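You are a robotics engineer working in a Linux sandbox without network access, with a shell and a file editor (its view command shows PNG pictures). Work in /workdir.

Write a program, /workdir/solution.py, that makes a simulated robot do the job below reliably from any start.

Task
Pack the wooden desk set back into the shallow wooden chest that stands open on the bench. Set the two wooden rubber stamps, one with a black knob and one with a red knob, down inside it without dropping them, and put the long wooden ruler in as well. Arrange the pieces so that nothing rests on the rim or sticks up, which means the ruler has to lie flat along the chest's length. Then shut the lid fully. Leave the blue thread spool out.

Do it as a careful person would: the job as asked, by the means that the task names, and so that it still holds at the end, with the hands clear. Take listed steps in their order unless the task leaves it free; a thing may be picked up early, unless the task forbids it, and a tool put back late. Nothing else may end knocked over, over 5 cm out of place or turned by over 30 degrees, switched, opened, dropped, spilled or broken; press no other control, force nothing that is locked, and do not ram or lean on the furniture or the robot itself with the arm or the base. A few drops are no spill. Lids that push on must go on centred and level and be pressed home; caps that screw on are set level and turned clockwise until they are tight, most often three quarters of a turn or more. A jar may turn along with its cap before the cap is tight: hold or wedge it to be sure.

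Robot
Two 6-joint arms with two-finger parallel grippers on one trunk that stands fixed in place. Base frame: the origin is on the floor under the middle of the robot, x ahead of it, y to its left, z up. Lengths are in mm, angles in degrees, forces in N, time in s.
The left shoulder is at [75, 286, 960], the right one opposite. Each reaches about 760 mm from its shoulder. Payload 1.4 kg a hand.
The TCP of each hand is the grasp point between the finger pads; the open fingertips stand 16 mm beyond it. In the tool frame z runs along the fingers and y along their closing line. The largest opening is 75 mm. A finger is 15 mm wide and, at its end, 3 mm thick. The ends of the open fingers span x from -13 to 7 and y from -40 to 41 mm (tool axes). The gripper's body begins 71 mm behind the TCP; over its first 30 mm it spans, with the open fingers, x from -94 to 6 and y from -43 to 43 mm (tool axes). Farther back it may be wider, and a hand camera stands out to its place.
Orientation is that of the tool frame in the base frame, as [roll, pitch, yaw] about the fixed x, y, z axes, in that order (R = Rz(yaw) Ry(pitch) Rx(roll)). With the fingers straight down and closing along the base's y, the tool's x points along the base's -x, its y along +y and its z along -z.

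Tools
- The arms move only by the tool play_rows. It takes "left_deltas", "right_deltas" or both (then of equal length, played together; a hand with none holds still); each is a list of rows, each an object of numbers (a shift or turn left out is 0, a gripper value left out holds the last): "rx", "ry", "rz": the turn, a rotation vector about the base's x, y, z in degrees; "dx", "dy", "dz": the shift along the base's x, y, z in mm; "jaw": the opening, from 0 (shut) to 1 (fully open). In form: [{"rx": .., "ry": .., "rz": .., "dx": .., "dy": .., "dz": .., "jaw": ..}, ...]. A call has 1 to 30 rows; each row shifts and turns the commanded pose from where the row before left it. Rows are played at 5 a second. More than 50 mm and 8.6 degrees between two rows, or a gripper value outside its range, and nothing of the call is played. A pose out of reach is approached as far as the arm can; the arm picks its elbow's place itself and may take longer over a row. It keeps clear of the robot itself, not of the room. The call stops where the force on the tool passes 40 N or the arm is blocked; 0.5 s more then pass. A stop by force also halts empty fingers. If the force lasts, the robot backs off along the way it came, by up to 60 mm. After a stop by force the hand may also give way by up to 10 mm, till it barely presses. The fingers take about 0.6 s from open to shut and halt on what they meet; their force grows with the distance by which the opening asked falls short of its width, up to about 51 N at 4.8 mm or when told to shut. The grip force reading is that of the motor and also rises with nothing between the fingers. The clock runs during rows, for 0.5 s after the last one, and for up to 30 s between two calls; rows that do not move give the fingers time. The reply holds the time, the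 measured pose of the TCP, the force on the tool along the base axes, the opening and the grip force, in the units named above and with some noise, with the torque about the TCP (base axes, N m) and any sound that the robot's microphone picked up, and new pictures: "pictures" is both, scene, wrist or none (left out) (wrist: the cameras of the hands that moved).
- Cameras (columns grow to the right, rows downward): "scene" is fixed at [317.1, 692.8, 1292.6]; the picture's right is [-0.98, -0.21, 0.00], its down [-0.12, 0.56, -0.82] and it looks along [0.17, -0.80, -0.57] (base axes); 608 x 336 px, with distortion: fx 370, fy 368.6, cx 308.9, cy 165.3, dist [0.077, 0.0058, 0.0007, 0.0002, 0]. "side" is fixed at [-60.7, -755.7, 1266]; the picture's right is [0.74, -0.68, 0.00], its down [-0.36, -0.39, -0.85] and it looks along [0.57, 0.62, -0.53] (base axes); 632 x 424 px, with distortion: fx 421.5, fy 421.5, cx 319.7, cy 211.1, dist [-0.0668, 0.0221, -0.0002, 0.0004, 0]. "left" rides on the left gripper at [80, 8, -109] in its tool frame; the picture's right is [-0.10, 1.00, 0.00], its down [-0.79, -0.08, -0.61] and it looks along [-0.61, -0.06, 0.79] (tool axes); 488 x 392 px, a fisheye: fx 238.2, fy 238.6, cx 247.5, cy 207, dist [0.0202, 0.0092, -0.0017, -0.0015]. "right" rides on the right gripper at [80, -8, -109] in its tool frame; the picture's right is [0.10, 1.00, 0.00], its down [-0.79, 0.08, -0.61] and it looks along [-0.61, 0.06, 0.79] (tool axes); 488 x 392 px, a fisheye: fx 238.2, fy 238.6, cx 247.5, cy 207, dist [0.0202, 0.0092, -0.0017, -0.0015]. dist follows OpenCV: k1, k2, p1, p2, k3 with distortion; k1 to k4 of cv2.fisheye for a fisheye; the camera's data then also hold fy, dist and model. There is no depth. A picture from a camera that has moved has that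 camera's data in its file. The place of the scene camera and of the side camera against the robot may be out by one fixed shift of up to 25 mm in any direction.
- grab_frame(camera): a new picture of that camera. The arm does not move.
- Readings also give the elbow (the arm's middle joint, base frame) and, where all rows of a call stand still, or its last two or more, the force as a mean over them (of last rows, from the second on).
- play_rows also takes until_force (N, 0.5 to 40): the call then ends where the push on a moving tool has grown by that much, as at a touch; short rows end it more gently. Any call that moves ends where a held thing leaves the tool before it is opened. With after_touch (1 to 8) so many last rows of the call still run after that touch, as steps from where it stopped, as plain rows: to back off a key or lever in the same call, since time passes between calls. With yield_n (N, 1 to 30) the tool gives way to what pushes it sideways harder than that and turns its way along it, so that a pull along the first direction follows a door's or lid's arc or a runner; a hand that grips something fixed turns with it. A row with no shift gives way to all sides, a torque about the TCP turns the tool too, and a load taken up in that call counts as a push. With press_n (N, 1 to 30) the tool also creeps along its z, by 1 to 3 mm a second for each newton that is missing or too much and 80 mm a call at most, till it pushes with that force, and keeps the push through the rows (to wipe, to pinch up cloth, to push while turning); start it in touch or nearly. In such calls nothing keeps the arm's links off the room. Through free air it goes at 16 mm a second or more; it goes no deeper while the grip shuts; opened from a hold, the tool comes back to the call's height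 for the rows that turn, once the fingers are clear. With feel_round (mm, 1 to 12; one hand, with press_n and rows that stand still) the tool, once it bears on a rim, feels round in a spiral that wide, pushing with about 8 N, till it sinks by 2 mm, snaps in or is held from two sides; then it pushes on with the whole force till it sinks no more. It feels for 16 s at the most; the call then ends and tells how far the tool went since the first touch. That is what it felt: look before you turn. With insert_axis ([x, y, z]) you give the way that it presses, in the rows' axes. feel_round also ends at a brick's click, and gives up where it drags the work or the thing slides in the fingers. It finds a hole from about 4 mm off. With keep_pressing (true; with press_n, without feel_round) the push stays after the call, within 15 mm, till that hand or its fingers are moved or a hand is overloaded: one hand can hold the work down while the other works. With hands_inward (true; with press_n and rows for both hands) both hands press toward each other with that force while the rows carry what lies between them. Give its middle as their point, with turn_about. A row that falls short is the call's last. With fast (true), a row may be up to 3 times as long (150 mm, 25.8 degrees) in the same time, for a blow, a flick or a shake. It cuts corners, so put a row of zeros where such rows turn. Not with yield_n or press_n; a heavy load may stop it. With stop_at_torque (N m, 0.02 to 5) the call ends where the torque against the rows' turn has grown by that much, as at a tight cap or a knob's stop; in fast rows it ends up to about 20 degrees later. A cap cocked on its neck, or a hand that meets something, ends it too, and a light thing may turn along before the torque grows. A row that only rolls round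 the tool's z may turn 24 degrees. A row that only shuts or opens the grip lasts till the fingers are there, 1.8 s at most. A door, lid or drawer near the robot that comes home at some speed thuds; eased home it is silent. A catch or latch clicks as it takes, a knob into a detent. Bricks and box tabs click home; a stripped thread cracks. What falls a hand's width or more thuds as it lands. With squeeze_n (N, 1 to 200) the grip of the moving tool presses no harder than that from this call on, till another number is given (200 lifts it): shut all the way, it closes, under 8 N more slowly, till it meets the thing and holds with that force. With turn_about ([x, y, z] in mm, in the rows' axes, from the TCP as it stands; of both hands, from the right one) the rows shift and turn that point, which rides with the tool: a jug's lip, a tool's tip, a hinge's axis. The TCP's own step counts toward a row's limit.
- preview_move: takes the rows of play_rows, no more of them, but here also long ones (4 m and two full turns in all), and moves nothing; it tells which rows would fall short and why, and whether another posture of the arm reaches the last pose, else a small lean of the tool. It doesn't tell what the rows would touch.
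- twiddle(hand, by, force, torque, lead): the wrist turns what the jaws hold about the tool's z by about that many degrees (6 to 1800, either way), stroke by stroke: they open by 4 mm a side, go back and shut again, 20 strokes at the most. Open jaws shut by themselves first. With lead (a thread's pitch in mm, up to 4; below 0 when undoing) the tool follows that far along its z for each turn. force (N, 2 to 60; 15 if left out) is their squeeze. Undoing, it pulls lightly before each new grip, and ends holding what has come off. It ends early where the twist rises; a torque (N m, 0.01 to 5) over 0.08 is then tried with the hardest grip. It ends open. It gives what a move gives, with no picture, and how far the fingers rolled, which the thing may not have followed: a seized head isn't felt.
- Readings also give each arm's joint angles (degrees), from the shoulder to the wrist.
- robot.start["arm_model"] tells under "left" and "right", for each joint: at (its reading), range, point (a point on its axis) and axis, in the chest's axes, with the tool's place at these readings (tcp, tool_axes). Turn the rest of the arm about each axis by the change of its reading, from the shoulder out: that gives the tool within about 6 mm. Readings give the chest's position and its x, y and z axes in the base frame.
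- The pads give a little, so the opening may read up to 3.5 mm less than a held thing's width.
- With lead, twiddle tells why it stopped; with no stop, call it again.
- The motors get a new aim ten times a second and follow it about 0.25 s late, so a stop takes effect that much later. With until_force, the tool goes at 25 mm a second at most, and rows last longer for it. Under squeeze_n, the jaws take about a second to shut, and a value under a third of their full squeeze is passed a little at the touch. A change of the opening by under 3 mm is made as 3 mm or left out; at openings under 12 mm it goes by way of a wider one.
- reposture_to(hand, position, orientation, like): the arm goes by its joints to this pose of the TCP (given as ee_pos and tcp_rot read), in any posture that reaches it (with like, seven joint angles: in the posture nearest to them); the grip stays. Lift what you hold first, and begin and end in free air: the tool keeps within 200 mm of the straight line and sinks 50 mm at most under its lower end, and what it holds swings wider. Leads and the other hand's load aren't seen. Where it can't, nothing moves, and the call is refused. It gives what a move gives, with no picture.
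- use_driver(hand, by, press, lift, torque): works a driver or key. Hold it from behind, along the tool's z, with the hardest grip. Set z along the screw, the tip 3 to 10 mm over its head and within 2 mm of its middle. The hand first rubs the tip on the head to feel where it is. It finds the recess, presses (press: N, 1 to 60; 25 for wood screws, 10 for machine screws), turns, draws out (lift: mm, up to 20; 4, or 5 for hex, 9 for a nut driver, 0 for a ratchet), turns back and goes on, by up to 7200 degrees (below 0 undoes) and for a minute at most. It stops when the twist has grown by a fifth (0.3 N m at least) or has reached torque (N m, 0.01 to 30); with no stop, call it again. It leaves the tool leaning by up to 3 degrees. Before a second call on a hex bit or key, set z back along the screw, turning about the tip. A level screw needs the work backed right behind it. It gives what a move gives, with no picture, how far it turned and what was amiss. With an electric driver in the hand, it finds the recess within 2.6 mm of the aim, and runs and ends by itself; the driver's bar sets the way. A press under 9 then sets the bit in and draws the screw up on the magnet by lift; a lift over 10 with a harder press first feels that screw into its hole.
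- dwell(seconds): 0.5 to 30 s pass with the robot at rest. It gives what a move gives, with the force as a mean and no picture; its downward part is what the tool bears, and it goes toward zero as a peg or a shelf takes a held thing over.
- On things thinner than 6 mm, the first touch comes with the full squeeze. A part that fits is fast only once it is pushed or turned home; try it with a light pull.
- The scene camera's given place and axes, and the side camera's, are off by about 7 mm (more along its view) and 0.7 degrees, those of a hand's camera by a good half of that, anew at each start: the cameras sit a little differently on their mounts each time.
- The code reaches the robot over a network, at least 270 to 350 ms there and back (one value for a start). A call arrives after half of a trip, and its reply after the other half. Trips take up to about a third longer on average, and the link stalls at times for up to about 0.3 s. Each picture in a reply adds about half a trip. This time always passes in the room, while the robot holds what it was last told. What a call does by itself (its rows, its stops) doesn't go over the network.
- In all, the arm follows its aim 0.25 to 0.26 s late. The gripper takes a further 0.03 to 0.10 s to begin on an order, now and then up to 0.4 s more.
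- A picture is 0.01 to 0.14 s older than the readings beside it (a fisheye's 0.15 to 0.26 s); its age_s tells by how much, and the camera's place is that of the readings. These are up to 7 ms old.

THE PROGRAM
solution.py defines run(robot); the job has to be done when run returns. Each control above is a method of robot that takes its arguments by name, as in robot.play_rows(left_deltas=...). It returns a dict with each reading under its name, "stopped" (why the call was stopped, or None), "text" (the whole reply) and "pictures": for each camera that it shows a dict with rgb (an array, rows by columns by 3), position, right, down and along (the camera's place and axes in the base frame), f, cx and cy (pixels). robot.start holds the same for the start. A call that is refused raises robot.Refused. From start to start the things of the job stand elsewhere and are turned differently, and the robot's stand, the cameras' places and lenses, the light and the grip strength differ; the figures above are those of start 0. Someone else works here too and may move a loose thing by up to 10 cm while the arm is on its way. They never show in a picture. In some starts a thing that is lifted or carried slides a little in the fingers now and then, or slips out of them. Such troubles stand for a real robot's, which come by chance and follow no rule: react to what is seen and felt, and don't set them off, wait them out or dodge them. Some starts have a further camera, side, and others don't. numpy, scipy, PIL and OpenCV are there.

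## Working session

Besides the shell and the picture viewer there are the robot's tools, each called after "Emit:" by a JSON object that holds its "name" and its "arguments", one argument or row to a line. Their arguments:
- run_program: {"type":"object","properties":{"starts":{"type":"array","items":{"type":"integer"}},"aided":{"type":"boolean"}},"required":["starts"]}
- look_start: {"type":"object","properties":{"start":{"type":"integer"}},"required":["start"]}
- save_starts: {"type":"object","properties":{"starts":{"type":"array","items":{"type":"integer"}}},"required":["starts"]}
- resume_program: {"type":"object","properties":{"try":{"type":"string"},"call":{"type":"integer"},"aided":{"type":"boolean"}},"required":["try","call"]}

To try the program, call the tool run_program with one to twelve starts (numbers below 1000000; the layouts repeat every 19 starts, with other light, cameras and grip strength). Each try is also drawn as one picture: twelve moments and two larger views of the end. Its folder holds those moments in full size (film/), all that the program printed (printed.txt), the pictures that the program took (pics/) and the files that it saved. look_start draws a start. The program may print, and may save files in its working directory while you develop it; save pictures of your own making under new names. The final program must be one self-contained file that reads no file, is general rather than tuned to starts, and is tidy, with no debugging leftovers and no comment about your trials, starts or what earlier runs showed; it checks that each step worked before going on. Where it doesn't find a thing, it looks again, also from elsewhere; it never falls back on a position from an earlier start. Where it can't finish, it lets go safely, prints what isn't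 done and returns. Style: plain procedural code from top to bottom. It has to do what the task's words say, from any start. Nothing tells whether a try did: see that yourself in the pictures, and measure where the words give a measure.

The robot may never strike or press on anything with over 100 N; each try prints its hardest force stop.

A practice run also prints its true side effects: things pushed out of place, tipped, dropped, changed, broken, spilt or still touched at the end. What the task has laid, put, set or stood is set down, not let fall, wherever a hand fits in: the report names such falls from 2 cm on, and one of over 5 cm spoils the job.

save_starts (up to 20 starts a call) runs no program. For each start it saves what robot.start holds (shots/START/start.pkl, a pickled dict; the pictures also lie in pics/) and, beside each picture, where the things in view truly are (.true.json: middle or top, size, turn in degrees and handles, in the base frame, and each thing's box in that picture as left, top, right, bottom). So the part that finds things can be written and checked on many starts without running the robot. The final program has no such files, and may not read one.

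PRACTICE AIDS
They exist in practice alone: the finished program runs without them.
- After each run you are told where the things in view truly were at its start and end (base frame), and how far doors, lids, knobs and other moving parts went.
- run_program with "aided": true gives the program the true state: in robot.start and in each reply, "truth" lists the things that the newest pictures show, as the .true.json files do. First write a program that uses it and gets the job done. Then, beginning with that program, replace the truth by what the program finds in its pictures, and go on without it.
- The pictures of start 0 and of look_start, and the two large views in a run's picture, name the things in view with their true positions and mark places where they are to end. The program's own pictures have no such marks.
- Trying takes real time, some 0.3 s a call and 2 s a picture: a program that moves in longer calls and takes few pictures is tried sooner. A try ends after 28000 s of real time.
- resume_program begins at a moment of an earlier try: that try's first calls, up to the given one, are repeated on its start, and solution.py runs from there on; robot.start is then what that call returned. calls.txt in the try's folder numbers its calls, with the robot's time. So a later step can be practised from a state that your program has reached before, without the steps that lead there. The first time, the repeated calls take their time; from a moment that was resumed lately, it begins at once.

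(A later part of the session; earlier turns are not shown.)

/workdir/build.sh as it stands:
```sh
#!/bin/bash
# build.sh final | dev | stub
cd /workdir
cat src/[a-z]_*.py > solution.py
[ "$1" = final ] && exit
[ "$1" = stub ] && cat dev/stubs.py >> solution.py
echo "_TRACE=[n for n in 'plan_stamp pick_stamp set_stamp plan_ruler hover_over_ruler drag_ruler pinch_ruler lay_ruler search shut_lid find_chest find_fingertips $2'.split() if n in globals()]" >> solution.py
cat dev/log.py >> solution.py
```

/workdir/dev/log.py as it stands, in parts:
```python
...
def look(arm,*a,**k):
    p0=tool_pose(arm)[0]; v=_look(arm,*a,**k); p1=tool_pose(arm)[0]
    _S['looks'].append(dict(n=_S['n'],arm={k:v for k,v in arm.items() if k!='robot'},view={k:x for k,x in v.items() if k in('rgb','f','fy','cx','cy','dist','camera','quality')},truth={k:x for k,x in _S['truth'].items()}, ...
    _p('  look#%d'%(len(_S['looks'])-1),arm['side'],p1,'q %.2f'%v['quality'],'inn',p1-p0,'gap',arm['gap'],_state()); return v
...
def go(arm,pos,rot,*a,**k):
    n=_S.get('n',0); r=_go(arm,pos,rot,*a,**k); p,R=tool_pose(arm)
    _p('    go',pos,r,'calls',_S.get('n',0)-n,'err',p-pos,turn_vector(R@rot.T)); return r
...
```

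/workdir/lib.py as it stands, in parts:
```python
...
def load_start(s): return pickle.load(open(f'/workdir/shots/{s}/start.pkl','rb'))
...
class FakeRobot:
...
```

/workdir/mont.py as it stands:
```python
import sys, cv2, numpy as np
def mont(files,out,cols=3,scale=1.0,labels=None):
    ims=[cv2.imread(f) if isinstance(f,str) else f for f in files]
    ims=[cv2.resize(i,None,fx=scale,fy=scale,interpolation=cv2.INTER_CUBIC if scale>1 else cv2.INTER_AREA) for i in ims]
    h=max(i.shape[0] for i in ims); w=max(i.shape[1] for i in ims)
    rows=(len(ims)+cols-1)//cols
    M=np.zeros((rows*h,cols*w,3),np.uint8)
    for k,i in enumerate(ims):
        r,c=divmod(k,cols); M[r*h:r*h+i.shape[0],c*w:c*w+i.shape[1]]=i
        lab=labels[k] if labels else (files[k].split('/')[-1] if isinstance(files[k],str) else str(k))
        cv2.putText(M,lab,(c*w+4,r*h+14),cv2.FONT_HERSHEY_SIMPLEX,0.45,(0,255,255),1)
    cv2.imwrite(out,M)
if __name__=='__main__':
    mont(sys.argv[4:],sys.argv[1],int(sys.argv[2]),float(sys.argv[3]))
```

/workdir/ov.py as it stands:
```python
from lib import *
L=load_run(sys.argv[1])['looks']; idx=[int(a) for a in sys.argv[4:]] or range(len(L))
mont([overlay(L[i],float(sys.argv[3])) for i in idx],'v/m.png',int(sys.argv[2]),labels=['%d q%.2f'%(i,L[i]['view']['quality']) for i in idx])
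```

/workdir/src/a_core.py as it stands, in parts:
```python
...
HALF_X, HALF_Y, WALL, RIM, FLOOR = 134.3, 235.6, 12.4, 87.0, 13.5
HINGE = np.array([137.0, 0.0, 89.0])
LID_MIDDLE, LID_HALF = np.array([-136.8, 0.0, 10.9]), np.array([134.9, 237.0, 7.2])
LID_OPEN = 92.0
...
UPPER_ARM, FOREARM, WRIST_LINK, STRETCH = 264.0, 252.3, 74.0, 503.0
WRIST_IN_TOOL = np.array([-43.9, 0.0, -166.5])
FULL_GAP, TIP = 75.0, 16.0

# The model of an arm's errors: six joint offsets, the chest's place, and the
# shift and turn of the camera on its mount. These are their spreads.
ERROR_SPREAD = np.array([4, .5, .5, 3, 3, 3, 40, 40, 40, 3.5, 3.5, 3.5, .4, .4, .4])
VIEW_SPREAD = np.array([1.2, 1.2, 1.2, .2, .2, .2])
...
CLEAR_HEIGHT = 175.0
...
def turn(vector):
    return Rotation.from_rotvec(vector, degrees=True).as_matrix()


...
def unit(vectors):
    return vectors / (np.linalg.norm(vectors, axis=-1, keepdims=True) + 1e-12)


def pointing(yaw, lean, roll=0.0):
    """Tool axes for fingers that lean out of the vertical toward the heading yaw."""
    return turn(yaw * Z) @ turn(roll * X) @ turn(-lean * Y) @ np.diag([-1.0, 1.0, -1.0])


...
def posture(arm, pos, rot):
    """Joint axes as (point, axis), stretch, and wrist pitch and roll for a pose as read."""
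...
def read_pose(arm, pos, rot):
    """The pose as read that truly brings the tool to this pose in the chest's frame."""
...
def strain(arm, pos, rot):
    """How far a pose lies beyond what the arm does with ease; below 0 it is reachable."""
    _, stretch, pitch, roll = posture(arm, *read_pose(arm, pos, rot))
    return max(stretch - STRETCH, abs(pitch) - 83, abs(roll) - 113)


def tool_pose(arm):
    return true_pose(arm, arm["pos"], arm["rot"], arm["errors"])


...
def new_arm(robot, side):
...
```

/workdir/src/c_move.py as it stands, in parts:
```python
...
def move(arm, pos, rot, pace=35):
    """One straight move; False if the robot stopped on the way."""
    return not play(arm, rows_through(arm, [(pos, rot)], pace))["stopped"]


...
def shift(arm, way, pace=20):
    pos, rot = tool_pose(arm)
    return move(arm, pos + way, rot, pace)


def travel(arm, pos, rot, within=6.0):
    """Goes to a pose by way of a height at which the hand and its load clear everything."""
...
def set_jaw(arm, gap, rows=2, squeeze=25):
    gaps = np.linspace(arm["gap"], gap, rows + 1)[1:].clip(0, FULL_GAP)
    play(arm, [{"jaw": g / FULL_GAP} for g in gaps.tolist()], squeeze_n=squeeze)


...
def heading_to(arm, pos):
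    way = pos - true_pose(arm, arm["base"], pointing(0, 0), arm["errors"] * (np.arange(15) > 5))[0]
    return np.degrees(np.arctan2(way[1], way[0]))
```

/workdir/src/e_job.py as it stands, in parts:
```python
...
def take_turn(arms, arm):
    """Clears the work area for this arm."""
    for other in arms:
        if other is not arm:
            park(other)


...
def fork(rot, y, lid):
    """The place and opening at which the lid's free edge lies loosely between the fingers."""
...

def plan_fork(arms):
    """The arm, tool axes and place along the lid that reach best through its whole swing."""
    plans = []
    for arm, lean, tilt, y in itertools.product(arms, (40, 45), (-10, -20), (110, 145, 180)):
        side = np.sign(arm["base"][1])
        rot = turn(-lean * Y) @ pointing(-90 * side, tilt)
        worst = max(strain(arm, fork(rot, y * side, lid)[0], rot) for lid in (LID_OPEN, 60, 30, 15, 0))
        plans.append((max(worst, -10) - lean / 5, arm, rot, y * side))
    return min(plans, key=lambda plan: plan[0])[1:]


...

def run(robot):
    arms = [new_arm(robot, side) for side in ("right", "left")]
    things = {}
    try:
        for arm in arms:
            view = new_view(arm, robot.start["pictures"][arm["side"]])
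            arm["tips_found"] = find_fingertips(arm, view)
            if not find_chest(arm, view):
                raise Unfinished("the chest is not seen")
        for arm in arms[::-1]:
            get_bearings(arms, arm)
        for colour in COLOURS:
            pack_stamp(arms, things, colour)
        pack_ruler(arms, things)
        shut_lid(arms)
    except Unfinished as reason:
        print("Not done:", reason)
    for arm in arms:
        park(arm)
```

```bash
cd /workdir && python3 - <<'EOF'
s=open('/workdir/src/a_core.py').read()
s=s.replace('''    _, stretch, pitch, roll = posture(arm, *read_pose(arm, pos, rot))
    return max(stretch - STRETCH, abs(pitch) - 83, abs(roll) - 113)
''','''    axes, stretch, pitch, roll = posture(arm, *read_pose(arm, pos, rot))
    forearm = np.linspace(axes[2][0], axes[3][0], 12)
    to_table = np.hypot((forearm[:, 0] - TABLE_EDGE).clip(0), (np.abs(forearm[:, 2] - TABLE_HEIGHT) - 20).clip(0))
    return max(stretch - STRETCH, abs(pitch) - 83, abs(roll) - 113, 70 - to_table.min(), 95 - to_table[-1])
''')
s=s.replace('''FULL_GAP, TIP = 75.0, 16.0
''','''FULL_GAP, TIP = 75.0, 16.0

# The front edge of the plate that carries the arms, in the robot's base frame.
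TABLE_EDGE, TABLE_HEIGHT = 140.0, 880.0
''')
open('/workdir/src/a_core.py','w').write(s)
EOF
cat > t15.py <<'EOF'
from lib import *
st=load_start(0)
def arm_for(side,cx,cy):
    a=new_arm(FakeRobot(st),side); a['errors'][6:9]=[-cx,-cy,-455]; return a
for cx,cy in ((540,185),(540,85),(490,85),(440,85),(440,35),(440,-15)):
  print(cx,cy)
  for lean in (45,40,35,30):
    res=[]
    for side in('right','left'):
        a=arm_for(side,cx,cy); sg=np.sign(a['base'][1])
        for tilt in (-30,-20,-10,0,15,30):
            rot=turn(-lean*Y)@pointing(-90*sg,tilt)
            for y in range(-180,181,45):
                P=[fork(rot,y*sg,l)[0] for l in (92,60,45,30,15,3)]; P+=[P[-1]-25*X,P[-1]+[-25,0,60],P[0]+55*Z]
                res.append((round(max(strain(a,p,rot) for p in P)),side,tilt,int(y*sg)))
    print('  ',lean,sorted(res)[:4])
EOF
python3 t15.py; python3 t13.py | cut -c1-300
```

```text
540 185
   45 [(-22, 'left', -20, 90), (-22, 'left', -10, 45), (-18, 'left', 0, 0), (-17, 'left', -30, 180)]
   40 [(-21, 'left', -10, 90), (-18, 'left', 0, 45), (-16, 'left', -20, 135), (-16, 'left', -20, 180)]
   35 [(-19, 'left', 0, 135), (-19, 'left', 0, 180), (-18, 'left', 15, 135), (-17, 'left', 15, 45)]
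   30 [(-1, 'left', 15, 90), (1, 'left', 15, 135), (1, 'left', 30, 45), (2, 'left', 0, 135)]
540 85
   45 [(-24, 'left', -10, 135), (-20, 'left', 0, 90), (-19, 'left', -20, 180), (-18, 'left', 15, 0)]
   40 [(-20, 'left', -10, 180), (-20, 'left', 0, 135), (-18, 'left', 15, 45), (-13, 'left', 0, 180)]
   35 [(-18, 'left', 15, 135), (-17, 'left', 15, 180), (-17, 'left', 30, 180), (-16, 'left', 30, 135)]
   30 [(0, 'left', 15, 180), (1, 'left', 30, 135), (2, 'left', 30, 90), (3, 'left', 15, 135)]
490 85
   45 [(-36, 'left', -30, 180), (-21, 'left', -30, 135), (-19, 'left', -20, 90), (-15, 'left', -20, 135)]
   40 [(-26, 'left', -30, 180), (-23, 'left', -20, 135), (-17, 'left', -20, 180), (-13, 'left', -20, 90)]
   35 [(-29, 'left', -20, 180), (-19, 'left', -10, 90), (-16, 'left', -20, 135), (-14, 'left', -10, 135)]
   30 [(-27, 'left', -10, 180), (-19, 'left', 0, 90), (-18, 'left', 0, 135), (-17, 'left', -10, 135)]
440 85
   45 [(-9, 'left', -30, 135), (-3, 'left', -30, 90), (-3, 'left', -30, 180), (10, 'left', -30, 45)]
   40 [(-13, 'left', -30, 135), (-12, 'left', -30, 90), (-8, 'left', -30, 180), (4, 'left', -30, 45)]
   35 [(-21, 'left', -30, 135), (-16, 'left', -30, 180), (-10, 'left', -30, 90), (-1, 'left', -20, 45)]
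   30 [(-28, 'left', -30, 180), (-19, 'left', -30, 135), (-12, 'left', -20, 90), (-8, 'left', -20, 135)]
440 35
   45 [(-9, 'left', -30, 180), (-1, 'left', -30, 135), (6, 'right', -30, -180), (11, 'left', -30, 90)]
   40 [(-14, 'left', -30, 180), (-10, 'left', -30, 135), (-3, 'right', -30, -180), (7, 'left', -30, 90)]
   35 [(-22, 'left', -30, 180), (-7, 'left', -30, 135), (-1, 'left', -20, 90), (0, 'right', -20, -180)]
   30 [(-16, 'left', -30, 180), (-12, 'left', -20, 135), (-8, 'left', -20, 180), (-6, 'right', -20, -180)]
440 -15
   45 [(-6, 'right', -30, -180), (0, 'left', -30, 180), (5, 'right', -30, -135), (12, 'left', -30, 135)]
   40 [(-15, 'right', -30, -180), (-9, 'left', -30, 180), (-5, 'right', -30, -135), (8, 'left', -20, 135)]
   35 [(-21, 'right', -30, -180), (-4, 'left', -30, 180), (-1, 'left', -20, 135), (0, 'right', -20, -135)]
   30 [(-12, 'left', -20, 180), (-10, 'right', -20, -180), (-8, 'right', -20, -135), (-5, 'right', -30, -180)]
540 185 [('black', 'right', 35, [-50.0, -140.0]), ('black', 'left', 28, [55.0, 70.0]), ('red', 'right', 35, [-50.0, -140.0]), ('red', 'left', 28, [55.0, 160.0])] (array([ -20., -402.,    0.,   80.]), 100, 20, 25) 1.8
540 85 [('black', 'right', 20, [-50.0, -140.0]), ('black', 'left', 35, [55.0, 70.0]), ('red', 'right', 20, [-50.0, -140.0]), ('red', 'left', 35, [55.0, 160.0])] (array([ -50., -402.,    0.,   90.]), 80, 15, 10) 1.8
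490 85 [('black', 'right', 35, [55.0, -160.0]), ('red', 'right', 35, [55.0, -70.0])] (array([   0., -425.,    0.,   90.]), 60, 10, 0) 0.9
440 85 [('black', 'right', 35, [55.0, -70.0]), ('red', 'right', 28, [55.0, -160.0])] (array([   0., -425.,    0.,   90.]), 40, 5, 0) 0.9
440 35 [('black', 'right', 28, [55.0, -70.0]), ('red', 'right', 20, [55.0, -160.0])] (array([   0., -425.,    0.,   90.]), 40, 5, 0) 0.9
440 -15 [('black', 'right', 28, [55.0, -70.0]), ('red', 'right', 35, [55.0, 70.0])] (array([   0., -425.,    0.,   90.]), 40, 5, 0) 0.9
```

```bash
cd /workdir && cat > t15.py <<'EOF'
from lib import *
st=load_start(0)
def arm_for(side,cx,cy):
    a=new_arm(FakeRobot(st),side); a['errors'][6:9]=[-cx,-cy,-455]; return a
def parts(arm,pos,rot):
    axes, stretch, pitch, roll = posture(arm, *read_pose(arm, pos, rot))
    forearm = np.linspace(axes[2][0], axes[3][0], 12)
    t = np.hypot((forearm[:, 0] - TABLE_EDGE).clip(0), (np.abs(forearm[:, 2] - TABLE_HEIGHT) - 20).clip(0))
    return 'p%d r%d f%d j%d'%(pitch,roll,t.min(),t[-1])
for cx,cy in ((440,85),(440,35),(440,-15)):
  print(cx,cy)
  for side in('right','left'):
    a=arm_for(side,cx,cy); sg=np.sign(a['base'][1])
    for tilt in (-25,-20):
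      for y in (110,150,190,215):
        out=[]
        for l,dx in ((45,0),(30,0),(15,0),(3,0),(3,-18)):
            for lean in range(50,10,-1):
                rot=turn(-lean*Y)@pointing(-90*sg,tilt)
                edge=HINGE+turn(l*Y)@(LID_MIDDLE+LID_HALF*[-1,0,-1])+y*sg*Y+dx*X
                al=unit(rot[:,2]*[1,0,1]); gap=min(75,(25+22*abs(al@turn(l*Y)[:,2]))/(al@turn(l*Y)[:,0]))
                p=edge+22*al+(gap-11)/2*np.cross(al,Y)-16*rot[:,2]
                if strain(a,p,rot)<0: break
            out.append(lean)
        if min(out)>=30: print('  ',side,tilt,y,out,parts(a,p,rot))
EOF
python3 t15.py
```

```text
440 85
   right -25 150 [50, 50, 46, 38, 33] p27 r-16 f70 j152
   right -25 190 [50, 50, 50, 44, 38] p13 r-16 f70 j146
   right -25 215 [50, 50, 50, 48, 41] p5 r-17 f70 j144
   right -20 150 [50, 50, 44, 39, 33] p16 r-20 f71 j140
   right -20 190 [50, 50, 47, 43, 37] p2 r-22 f70 j134
   right -20 215 [50, 50, 48, 46, 39] p-5 r-23 f71 j132
   left -25 110 [50, 50, 50, 50, 49] p-20 r22 f70 j143
   left -25 150 [50, 50, 50, 50, 50] p-38 r31 f77 j142
   left -25 190 [50, 46, 50, 50, 50] p-57 r42 f86 j141
   left -25 215 [50, 44, 50, 50, 50] p-69 r51 f93 j142
   left -20 110 [50, 47, 50, 50, 45] p-31 r30 f71 j130
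   left -20 150 [50, 44, 50, 50, 50] p-51 r37 f71 j133
   left -20 190 [50, 41, 50, 50, 50] p-69 r48 f82 j134
   left -20 215 [50, 39, 50, 50, 50] p-81 r56 f90 j136
440 35
   right -25 110 [50, 50, 47, 40, 34] p24 r-16 f70 j151
   right -25 150 [50, 50, 50, 45, 39] p10 r-17 f70 j145
   right -25 190 [50, 50, 50, 50, 44] p-3 r-19 f70 j143
   right -25 215 [50, 50, 50, 50, 47] p-13 r-21 f70 j142
   right -20 110 [50, 50, 45, 40, 34] p12 r-20 f71 j138
   right -20 150 [50, 50, 47, 44, 38] p0 r-22 f70 j133
   right -20 190 [50, 50, 50, 49, 42] p-15 r-25 f70 j130
   right -20 215 [50, 48, 50, 50, 44] p-25 r-28 f70 j130
   left -25 110 [50, 50, 50, 50, 42] p0 r18 f71 j143
   left -25 150 [50, 50, 50, 50, 48] p-16 r21 f70 j143
   left -25 190 [50, 50, 50, 50, 50] p-33 r29 f74 j142
   left -25 215 [50, 49, 50, 50, 50] p-45 r35 f80 j141
   left -20 110 [50, 50, 50, 48, 41] p-11 r24 f70 j131
   left -20 150 [50, 48, 50, 50, 44] p-26 r29 f71 j130
   left -20 190 [50, 45, 50, 50, 48] p-45 r36 f71 j131
   left -20 215 [50, 43, 50, 50, 50] p-58 r41 f74 j134
440 -15
   right -25 110 [50, 50, 50, 47, 40] p7 r-17 f70 j144
   right -25 150 [50, 50, 50, 50, 45] p-7 r-19 f70 j142
   right -25 190 [50, 50, 50, 50, 50] p-24 r-24 f70 j143
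   right -25 215 [50, 50, 50, 50, 50] p-35 r-30 f75 j142
   right -20 110 [50, 50, 48, 45, 39] p-4 r-23 f70 j132
   right -20 150 [50, 49, 50, 50, 43] p-19 r-26 f70 j130
   right -20 190 [50, 46, 50, 50, 46] p-35 r-32 f70 j130
   right -20 215 [50, 45, 50, 50, 49] p-48 r-36 f71 j132
   left -25 110 [50, 50, 49, 43, 37] p17 r16 f70 j147
   left -25 150 [50, 50, 50, 48, 41] p3 r18 f71 j144
   left -25 190 [50, 50, 50, 50, 46] p-11 r21 f71 j142
   left -25 215 [50, 50, 50, 50, 49] p-22 r23 f71 j143
   left -20 110 [50, 50, 46, 42, 36] p5 r21 f71 j135
   left -20 150 [50, 50, 49, 46, 40] p-7 r23 f70 j131
   left -20 190 [50, 49, 50, 50, 43] p-22 r28 f71 j130
   left -20 215 [50, 47, 50, 50, 45] p-33 r31 f71 j129
```

```bash
cd /workdir && python3 - <<'EOF'
s=open('/workdir/src/e_job.py').read()
a=s.index('def plan_fork('); b=s.index('def run(robot)')
s=s[:a]+'''def fork_on_rim(rot, y, gap, x):
    """The place at which the lower fingertip bears lightly on the front rim, at this x."""
    across = np.cross(unit(rot[:, 2] * [1, 0, 1]), Y)
    return np.array([x, y, RIM]) + gap / 2 * across - TIP * rot[:, 2]


def plan_fork(arms):
    """The arm, tool axes and place along the lid that reach best through its whole swing."""
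    plans = []
    for arm, lean, tilt, y in itertools.product(arms, (37, 41, 45), (-10, -20), (70, 110, 150, 190)):
        side = np.sign(arm["base"][1])
        rot = turn(-lean * Y) @ pointing(-90 * side, tilt)
        path = [fork(rot, y * side, lid)[0] for lid in (LID_OPEN, 60, 45, 30, 15)]
        path += [path[0] + 55 * Z, fork_on_rim(rot, y * side, 60, -HALF_X - 16)]
        plans.append((max(-8, *(strain(arm, pos, rot) for pos in path)) - lean / 2, arm, rot, y * side))
    return min(plans, key=lambda plan: plan[0])[1:]


def lower_lid(arm, rot, y):
    """Takes the lid's edge between the open fingers, lowers it and slips out from under it."""
    set_jaw(arm, FULL_GAP)
    pos = fork(rot, y, LID_OPEN)[0] - 4 * X
    travel(arm, pos + [-60, 0, 70], rot)
    look(arm)
    go(arm, pos + 55 * Z, rot, 3, 15)
    look(arm)
    go(arm, pos, rot, 4, 10)
    for lid in (88, 82, 76, 70, 62, 54, 46, 38, 30, 22, 15, 9, 5):
        pos, gap = fork(rot, y, lid)
        if gap > arm["gap"]:
            set_jaw(arm, gap, 1)
        move(arm, pos, rot, 10)
        set_jaw(arm, gap, 1)
    for x in (8, 4, 0, -6, -16):
        move(arm, fork_on_rim(rot, y, arm["gap"], x - HALF_X), rot, 2)
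        look(arm, 0)
    move(arm, np.array([15 - HALF_X, y, CLEAR_HEIGHT + 10]), turn(25 * Y) @ rot, 15)


def press_lid(arm, y):
    """Presses lightly on the lid near its free edge; returns how far it stands above shut."""
    top = np.array([-90, y, HINGE[2] + LID_MIDDLE[2] + LID_HALF[2]])
    rot = min((pointing(heading_to(arm, top), lean) for lean in (5, 15, 25)), key=lambda axes: strain(arm, top, axes))
    set_jaw(arm, 20)
    travel(arm, top - TIP * rot[:, 2] + 60 * Z, rot)
    look(arm, 0)
    move(arm, top - TIP * rot[:, 2] - 15 * Z, rot, 6)
    pos, rot = tool_pose(arm)
    shift(arm, 70 * Z)
    return (pos + TIP * rot[:, 2] - top)[2]


def shut_lid(arms):
    arm, rot, y = plan_fork(arms)
    take_turn(arms, arm)
    lower_lid(arm, rot, y)
    press_lid(arm, y)
    look(arm, 0)


'''+s[b:]
open('/workdir/src/e_job.py','w').write(s)
EOF
sed -i 's/search shut_lid/search plan_fork press_lid/' build.sh; ./build.sh stub; cat > t16.py <<'EOF'
from lib import *
st=load_start(0)
def arm_for(side,cx,cy):
    a=new_arm(FakeRobot(st),side); a['errors'][6:9]=[-cx,-cy,-455]; return a
for cx,cy in ((540,185),(540,85),(490,85),(440,85),(440,35),(440,-15)):
    a,rot,y=plan_fork([arm_for(s,cx,cy) for s in('right','left')])
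    p0=fork_on_rim(rot,y,60,-HALF_X-16); p1=np.array([15-HALF_X,y,185])
    print(cx,cy,a['side'],y,np.degrees(np.arctan2(rot[0,2],-rot[2,2])).round(),np.degrees(np.arcsin(rot[1,2])).round(),[round(strain(a,fork(rot,y,l)[0],rot)) for l in (92,75,60,45,30,15,5)],[round(strain(a,p0+(p1-p0)*t,turn(25*t*Y)@rot)) for t in (0,.3,.6,1)],round(strain(a,fork(rot,y,92)[0]+[-64,0,70],rot)))
EOF
python3 t16.py
```

```text
540 185 left 70.0 45.0 10.0 [-33, -34, -36, -38, -35, -24, -20] [-16, -31, -45, -43] -34
540 85 left 110.0 45.0 10.0 [-20, -40, -43, -46, -46, -36, -33] [-30, -44, -54, -53] -40
490 85 right -190.0 45.0 -10.0 [-24, -51, -56, -62, -39, -31, -27] [-10, -27, -45, -70] -50
440 85 left 150.0 41.0 20.0 [-42, -46, -50, -46, -10, -8, -26] [-9, -16, -20, -47] -45
440 35 left 190.0 41.0 20.0 [-43, -47, -52, -48, -11, -9, -25] [-8, -17, -21, -47] -46
440 -15 right -190.0 37.0 -20.0 [-46, -50, -55, -62, -25, -17, -32] [-12, -24, -33, -61] -49
```

Emit:
{"name": "run_program", "arguments": {
  "starts": [0,5,6,7,12,2],
  "aided": true
}}

```text
start 0: the program ran to its end; ended at 334 s after 200 calls; force stops 0; side effects: none; picture: runs/012_start0/film.png
truly, at the start (base frame, mm): rubber stamp middle [440.0, -240.0, 492.0], turned -90.0 degrees; silverware chest top [540.0, 85.0, 468.0], turned -90.0 degrees; rubber stamp middle [440.0, -360.0, 492.0], turned -90.0 degrees; ruler middle [540.0, -340.0, 456.0], turned -90.0 degrees; silverware chest lid middle [693.0, 85.0, 681.0], turned to 92.0 degrees (shut 0.0, open 92.0)
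truly, at the end (base frame, mm): rubber stamp middle [592.0, -79.0, 504.0], turned -76.0 degrees; silverware chest top [540.0, 85.0, 468.0], turned -90.0 degrees; rubber stamp middle [598.0, 152.0, 504.0], turned -43.0 degrees; ruler middle [486.0, 32.0, 468.0], turned -89.0 degrees; silverware chest lid middle [540.0, 85.0, 555.0], turned to -0.0 degrees (shut 0.0, open 92.0)
truly, parts that move: silverware chest lid turns from 0 (shut) to 92 (open) degrees: 92 at the start, -0 to 92 on the way, -0 at the end; box corner sash lock turns from 0 (shut) to 80 (open) degrees: -0 at the start, -0 to -0 on the way, -0 at the end
t 334.1 calls 200 looks 40 ['[190 313.5] HEARD heard: thud']

start 5: the program ran to its end; ended at 245 s after 146 calls; force stops 0; side effects: none; picture: runs/012_start5/film.png
truly, at the start (base frame, mm): rubber stamp middle [340.0, -290.0, 492.0], turned -90.0 degrees; silverware chest top [440.0, 35.0, 468.0], turned -90.0 degrees; rubber stamp middle [340.0, -410.0, 492.0], turned -90.0 degrees; ruler middle [440.0, -390.0, 456.0], turned -90.0 degrees; silverware chest lid middle [593.0, 35.0, 681.0], turned to 92.0 degrees (shut 0.0, open 92.0)
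truly, at the end (base frame, mm): rubber stamp middle [492.0, -40.0, 504.0], turned -76.0 degrees; silverware chest top [442.0, 36.0, 468.0], turned -91.0 degrees; rubber stamp middle [497.0, -128.0, 504.0], turned 11.0 degrees; ruler middle [385.0, -20.0, 468.0], turned -90.0 degrees; silverware chest lid middle [442.0, 36.0, 555.0], turned to -0.0 degrees (shut 0.0, open 92.0)
truly, parts that move: silverware chest lid turns from 0 (shut) to 92 (open) degrees: 92 at the start, -0 to 92 on the way, -0 at the end; box corner sash lock turns from 0 (shut) to 80 (open) degrees: -0 at the start, -0 to -0 on the way, -0 at the end; box corner window crank turns from 0 (shut) to 2160 (open) degrees: -0 at the start, -0 to -0 on the way, -0 at the end
t 244.5 calls 146 looks 32 ['[98 169.1] STOP stopped in row 1 (left hand): the held thing left the tool; the commanded pose is now the meas', '[100 172.1] STOP stopped in row 5 (left hand): the held thing left the tool; the commanded pose is now the mea', '[102 175.0] STOP stopped in row 4 (left hand): the held thing left the tool; the commanded pose is now the mea', '[104 178.3] STOP stopped in row 4 (left hand): the held thing left the tool; the commanded pose is now the mea', '[136 224.2] HEARD heard: thud']

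start 6: the program ran to its end; ended at 267 s after 155 calls; force stops 0; side effects: none; picture: runs/012_start6/film.png
truly, at the start (base frame, mm): rubber stamp middle [340.0, -340.0, 492.0], turned -90.0 degrees; silverware chest top [440.0, -15.0, 468.0], turned -90.0 degrees; rubber stamp middle [340.0, -460.0, 492.0], turned -90.0 degrees; ruler middle [440.0, -440.0, 456.0], turned -90.0 degrees; silverware chest lid middle [593.0, -15.0, 681.0], turned to 92.0 degrees (shut 0.0, open 92.0)
truly, at the end (base frame, mm): rubber stamp middle [507.0, -86.0, 504.0], turned -74.0 degrees; silverware chest top [456.0, -8.0, 468.0], turned -93.0 degrees; rubber stamp middle [524.0, 57.0, 504.0], turned -26.0 degrees; ruler middle [395.0, -59.0, 468.0], turned -92.0 degrees; silverware chest lid middle [456.0, -8.0, 555.0], turned to -0.0 degrees (shut 0.0, open 92.0)
truly, parts that move: silverware chest lid turns from 0 (shut) to 92 (open) degrees: 92 at the start, -0 to 92 on the way, -0 at the end; box corner sash lock turns from 0 (shut) to 80 (open) degrees: -0 at the start, -0 to -0 on the way, -0 at the end; box corner window crank turns from 0 (shut) to 2160 (open) degrees: -0 at the start, -0 to -0 on the way, -0 at the end
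t 266.9 calls 155 looks 32 ['[113 193.5] STOP stopped in row 3 (left hand): the held thing left the tool; the commanded pose is now the mea', '[114 194.6] STOP stopped in row 1 (left hand): the held thing left the tool; the commanded pose is now the mea', '[135 227.5] STOP stopped in row 4 (left hand): the held thing left the tool; the commanded pose is now the mea', '[145 247.6] HEARD heard: thud']

start 7: the program ran to its end; ended at 255 s after 157 calls; force stops 0; side effects: none; picture: runs/012_start7/film.png
truly, at the start (base frame, mm): rubber stamp middle [390.0, -240.0, 492.0], turned -90.0 degrees; silverware chest top [490.0, 85.0, 468.0], turned -90.0 degrees; rubber stamp middle [390.0, -360.0, 492.0], turned -90.0 degrees; ruler middle [490.0, -340.0, 456.0], turned -90.0 degrees; silverware chest lid middle [643.0, 85.0, 681.0], turned to 92.0 degrees (shut 0.0, open 92.0)
truly, at the end (base frame, mm): rubber stamp middle [543.0, -77.0, 504.0], turned -30.0 degrees; silverware chest top [490.0, 85.0, 468.0], turned -90.0 degrees; rubber stamp middle [552.0, 11.0, 504.0], turned -48.0 degrees; ruler middle [432.0, 25.0, 468.0], turned -90.0 degrees; silverware chest lid middle [490.0, 85.0, 555.0], turned to -0.0 degrees (shut 0.0, open 92.0)
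truly, parts that move: silverware chest lid turns from 0 (shut) to 92 (open) degrees: 92 at the start, -0 to 92 on the way, -0 at the end; box corner sash lock turns from 0 (shut) to 80 (open) degrees: -0 at the start, -0 to -0 on the way, -0 at the end
t 254.6 calls 157 looks 35 ['[147 234.7] HEARD heard: thud']

start 12: the program ran to its end; ended at 249 s after 145 calls; force stops 0; side effects: none; picture: runs/012_start12/film.png
truly, at the start (base frame, mm): rubber stamp middle [340.0, -240.0, 492.0], turned -90.0 degrees; silverware chest top [440.0, 85.0, 468.0], turned -90.0 degrees; rubber stamp middle [340.0, -360.0, 492.0], turned -90.0 degrees; ruler middle [440.0, -340.0, 456.0], turned -90.0 degrees; silverware chest lid middle [593.0, 85.0, 681.0], turned to 92.0 degrees (shut 0.0, open 92.0)
truly, at the end (base frame, mm): rubber stamp middle [493.0, 11.0, 504.0], turned -36.0 degrees; silverware chest top [440.0, 85.0, 468.0], turned -90.0 degrees; rubber stamp middle [494.0, -79.0, 504.0], turned -6.0 degrees; ruler middle [381.0, 29.0, 468.0], turned -89.0 degrees; silverware chest lid middle [440.0, 85.0, 555.0], turned to -0.0 degrees (shut 0.0, open 92.0)
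truly, parts that move: silverware chest lid turns from 0 (shut) to 92 (open) degrees: 92 at the start, -0 to 92 on the way, -0 at the end; box corner sash lock turns from 0 (shut) to 80 (open) degrees: -0 at the start, -0 to -0 on the way, -0 at the end
t 248.8 calls 145 looks 32 ['[95 169.5] STOP stopped in row 2 (left hand): the held thing left the tool; the commanded pose is now the meas', '[97 172.5] STOP stopped in row 4 (left hand): the held thing left the tool; the commanded pose is now the meas', '[99 175.4] STOP stopped in row 4 (left hand): the held thing left the tool; the commanded pose is now the meas', '[101 178.8] STOP stopped in row 4 (left hand): the held thing left the tool; the commanded pose is now the mea', '[136 230.3] HEARD heard: thud']

start 2: the program ran to its end; ended at 343 s after 203 calls; force stops 0; side effects: none; picture: runs/012_start2/film.png
truly, at the start (base frame, mm): rubber stamp middle [440.0, -140.0, 492.0], turned -90.0 degrees; silverware chest top [540.0, 185.0, 468.0], turned -90.0 degrees; rubber stamp middle [440.0, -260.0, 492.0], turned -90.0 degrees; ruler middle [540.0, -240.0, 456.0], turned -90.0 degrees; silverware chest lid middle [693.0, 185.0, 681.0], turned to 92.0 degrees (shut 0.0, open 92.0)
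truly, at the end (base frame, mm): rubber stamp middle [592.0, 250.0, 504.0], turned -64.0 degrees; silverware chest top [540.0, 185.0, 468.0], turned -90.0 degrees; rubber stamp middle [593.0, 340.0, 504.0], turned -7.0 degrees; ruler middle [516.0, 129.0, 468.0], turned -89.0 degrees; silverware chest lid middle [540.0, 185.0, 555.0], turned to -0.0 degrees (shut 0.0, open 92.0)
truly, parts that move: silverware chest lid turns from 0 (shut) to 92 (open) degrees: 92 at the start, -0 to 92 on the way, -0 at the end; box corner sash lock turns from 0 (shut) to 80 (open) degrees: -0 at the start, -0 to -0 on the way, -0 at the end
t 342.7 calls 203 looks 45 ['[191 318.9] HEARD heard: thud']
```

```bash
cd /workdir; for s in 6 12 0; do echo "== $s"; sed -n '/plan_fork/,$p' runs/012_start$s/trace.txt | sed -e 's/bl(.*t[0-9]*) lid/lid/; s/stopped in row//; s/the commanded.*//' | cut -c1-170; done; python3 ov.py 012_start6 3 1.0 23 24 25 27 28 31
```

```text
== 6
[85 150.5] plan_fork -> (left,R,190.0) 
[87 155.8]     go [-154.5 -318.3  525.1] True calls 1 err [0.8 4.1 2.4] [0.3 0.1 0.3]
[89 160.7]     go [ 87.9 184.5 407.4] True calls 1 err [-4.   2.3  2.6] [-0.1  0.2  0.4]
[89 160.7]     go [ 87.9 184.5 407.4] True calls 0 err [-4.   2.3  2.6] [-0.1  0.2  0.4]
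[90 161.7]   look#23 left [ 85.5 176.5 409.1] q 0.67 inn [  1.7 -10.3  -0.8] gap 74.9 lid 92.0
[96 169.4]     go [147.9 184.5 392.4] True calls 6 err [ 0.8  1.5 -3.1] [-0.1  0.4  0.2]
[97 170.4]   look#24 left [148.  183.7 389.5] q 0.79 inn [-0.7 -2.4  0.2] gap 74.9 lid 92.0 CHEST [6. 3.] -91.0
[102 177.5]     go [147.9 184.5 337.4] True calls 5 err [ 3.2 -0.4 -0. ] [-0.6 -0.7 -0.1]
[113 193.5] STOP  3 (left hand): the held thing left the tool; 
[114 194.6] STOP  1 (left hand): the held thing left the tool; 
[135 227.5] STOP  4 (left hand): the held thing left the tool; 
[136 228.5]   look#25 left [-117.8  187.3  130.4] q 0.24 inn [0. 0. 0.] gap 51.5 lid 3.4 CHEST [16.  7.] -94.0
[138 232.3]   look#26 left [-119.   186.8  129.3] q 0.23 inn [0. 0. 0.] gap 51.2 lid 3.3 CHEST [16.  7.] -94.0
[140 236.2]   look#27 left [-120.8  185.8  128. ] q 0.25 inn [ 0.  -0.   0.1] gap 50.5 lid 3.1 CHEST [16.  7.] -94.0
[142 240.2]   look#28 left [-122.5  183.8  127. ] q 0.26 inn [-0.1 -0.  -0. ] gap 50.2 lid 3.0 CHEST [16.  7.] -94.0
[144 245.1]   look#29 left [-124.3  182.1  125.7] q 0.26 inn [0. 0. 0.] gap 49.5 lid 2.9 CHEST [16.  7.] -94.0
[145 247.6] HEARD heard: thud
[148 254.1]     go [-91.3 190.5 183. ] True calls 1 err [-6.   0.5 -0.8] [ 0.5  0.4 -0.6]
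[149 255.2]     go [-91.3 190.5 183. ] True calls 1 err [ 1.9 -0.2  1.1] [-0.1 -0.1  0.6]
[150 256.2]   look#30 left [-89.4 190.6 184.1] q 0.19 inn [-0.   0.3 -0.1] gap 21.4 lid -0.0 CHEST [16.  7.] -93.0
[152 261.8] press_lid left 190.0 -> 9.9 at [-86.2 189.4 177.1] gap 21.4
[153 262.8]   look#31 left [-87.4 189.6 177.2] q 0.22 inn [-1.2  0.2  0.1] gap 21.4 lid -0.0 CHEST [16.  7.] -93.0
[155 266.9]     go [-183.5  349.3  532.7] True calls 1 err [ 0.2 -0.8  1.8] [-0.5  0.5 -0.1]
[155 266.9] END lid -0.0 CHEST [16.  7.] -93.0
== 12
[83 146.7] plan_fork -> (left,R,150.0) 
[85 151.9]     go [-155.4 -417.1  524.9] True calls 1 err [0.6 3.3 2.7] [0.4 0.2 0.4]
[87 156.7]     go [ 89.  144.5 412.5] True calls 1 err [ 0.9 -0.5  5.3] [-0.6 -0.8  0.1]
[87 156.7]     go [ 89.  144.5 412.5] True calls 0 err [ 0.9 -0.5  5.3] [-0.6 -0.8  0.1]
[88 157.7]   look#23 left [ 90.3 146.4 417.9] q 0.74 inn [0.4 2.4 0.1] gap 75.0 lid 92.0
[89 160.0]     go [149.  144.5 397.5] True calls 1 err [-1.7 -0.   0.2] [ 0.6 -0.3 -0.2]
[90 161.0]   look#24 left [147.5 144.2 397.5] q 0.74 inn [ 0.3 -0.3 -0.2] gap 75.0 lid 92.0
[92 164.4]     go [149.  144.5 342.5] True calls 2 err [ 1.1 -0.3  0.1] [ 0.   0.1 -0.1]
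[95 169.5] STOP  2 (left hand): the held thing left the tool; 
[97 172.5] STOP  4 (left hand): the held thing left the tool; 
[99 175.4] STOP  4 (left hand): the held thing left the tool; 
[101 178.8] STOP  4 (left hand): the held thing left the tool; 
[127 212.9]   look#25 left [-111.4  145.5  127.1] q 0.33 inn [ 0.  -0.   0.1] gap 62.8 lid 3.4
[129 216.1]   look#26 left [-111.5  145.6  126.6] q 0.33 inn [0. 0. 0.] gap 62.6 lid 3.4
[131 219.5]   look#27 left [-112.2  145.8  126. ] q 0.33 inn [0. 0. 0.] gap 62.3 lid 3.4
[133 223.3]   look#28 left [-113.2  145.7  125.7] q 0.34 inn [0. 0. 0.] gap 62.2 lid 3.3
[135 227.9]   look#29 left [-115.3  143.7  125.1] q 0.30 inn [0.1 0.1 0.1] gap 61.6 lid 3.1
[136 230.3] HEARD heard: thud
[139 237.3]     go [-91.4 150.3 183. ] True calls 1 err [-3.1  0.3  0.3] [ 0.2  0.2 -0.2]
[139 237.3]     go [-91.4 150.3 183. ] True calls 0 err [-3.1  0.3  0.3] [ 0.2  0.2 -0.2]
[140 238.3]   look#30 left [-94.6 150.6 183.2] q 0.49 inn [-0.1  0.  -0.1] gap 20.0 lid -0.0
[142 243.7] press_lid left 150.0 -> 6.7 at [-88.7 149.7 178. ] gap 20.0
[143 244.8]   look#31 left [-88.9 149.8 177.9] q 0.50 inn [-0.2  0.1 -0.1] gap 20.0 lid -0.0
[145 248.8]     go [-159.1  246.7  528.6] True calls 1 err [ 0.7 -1.9 -0.8] [-0.7  0.4  0.4]
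[145 248.8] END lid -0.0
== 0
[139 234.7] plan_fork -> (left,R,70.0) 
[141 240.2]     go [-258.4 -417.8  526.4] True calls 1 err [0.4 0.6 2.9] [0.2 0.6 0.4]
[143 245.4]     go [ 87.4  67.2 407.9] True calls 1 err [-2.5  5.2  5.2] [-0.2 -0.7  0.2]
[144 246.4]     go [ 87.4  67.2 407.9] True calls 1 err [2.2 0.  0.1] [-0.1 -0.2 -0.1]
[145 247.4]   look#31 left [ 89.7  67.2 408.4] q 0.70 inn [ 0.1 -0.1  0.5] gap 74.7 lid 92.0
[147 250.4]     go [147.4  67.2 392.9] True calls 2 err [ 0.2 -2.5  0.2] [-0.   0.  -0.3]
[148 251.5]   look#32 left [148.   65.4 392.9] q 0.72 inn [ 0.4  0.6 -0.1] gap 74.7 lid 92.0
[149 253.8]     go [147.4  67.2 337.9] True calls 1 err [ 1.2  0.3 -0.1] [0.3 0.7 0.1]
[183 300.2]   look#33 left [-117.4   68.4  121.1] q 0.43 inn [-0.1  0.1 -0. ] gap 51.3 lid 2.9
[185 303.2]   look#34 left [-117.7   68.   120.8] q 0.46 inn [ 0.  -0.1  0.1] gap 51.1 lid 2.9
[187 306.6]   look#35 left [-119.8   65.9  120.3] q 0.44 inn [0. 0. 0.] gap 51.1 lid 2.7
[189 310.4]   look#36 left [-126.8   63.3  119.8] q 0.30 inn [ 0.  -0.   0.1] gap 50.9 lid 1.5
[190 313.5] HEARD heard: thud
[191 314.5]   look#37 left [-150.7   66.   109.5] q 0.45 inn [-0.1  0.1  0. ] gap 51.1 lid -0.0
[194 322.3]     go [-93.9  71.5 182.6] True calls 1 err [ 0.  -0.9 -2.5] [ 1.1 -0.2  0.1]
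[194 322.3]     go [-93.9  71.5 182.6] True calls 0 err [ 0.  -0.9 -2.5] [ 1.1 -0.2  0.1]
[195 323.3]   look#38 left [-93.7  70.8 180.1] q 0.37 inn [0.1 0.2 0.1] gap 18.9 lid -0.0
[197 328.7] press_lid left 70.0 -> 5.3 at [-89.5  70.1 179.8] gap 18.9
[198 329.8]   look#39 left [-91.6  71.2 178.7] q 0.38 inn [-2.1  1.1 -1.1] gap 18.9 lid -0.0
[200 334.1]     go [-259.   244.7  526.6] True calls 1 err [ 0.1 -1.5  3.7] [-0.6  0.1  0.3]
[200 334.1] END lid -0.0
```

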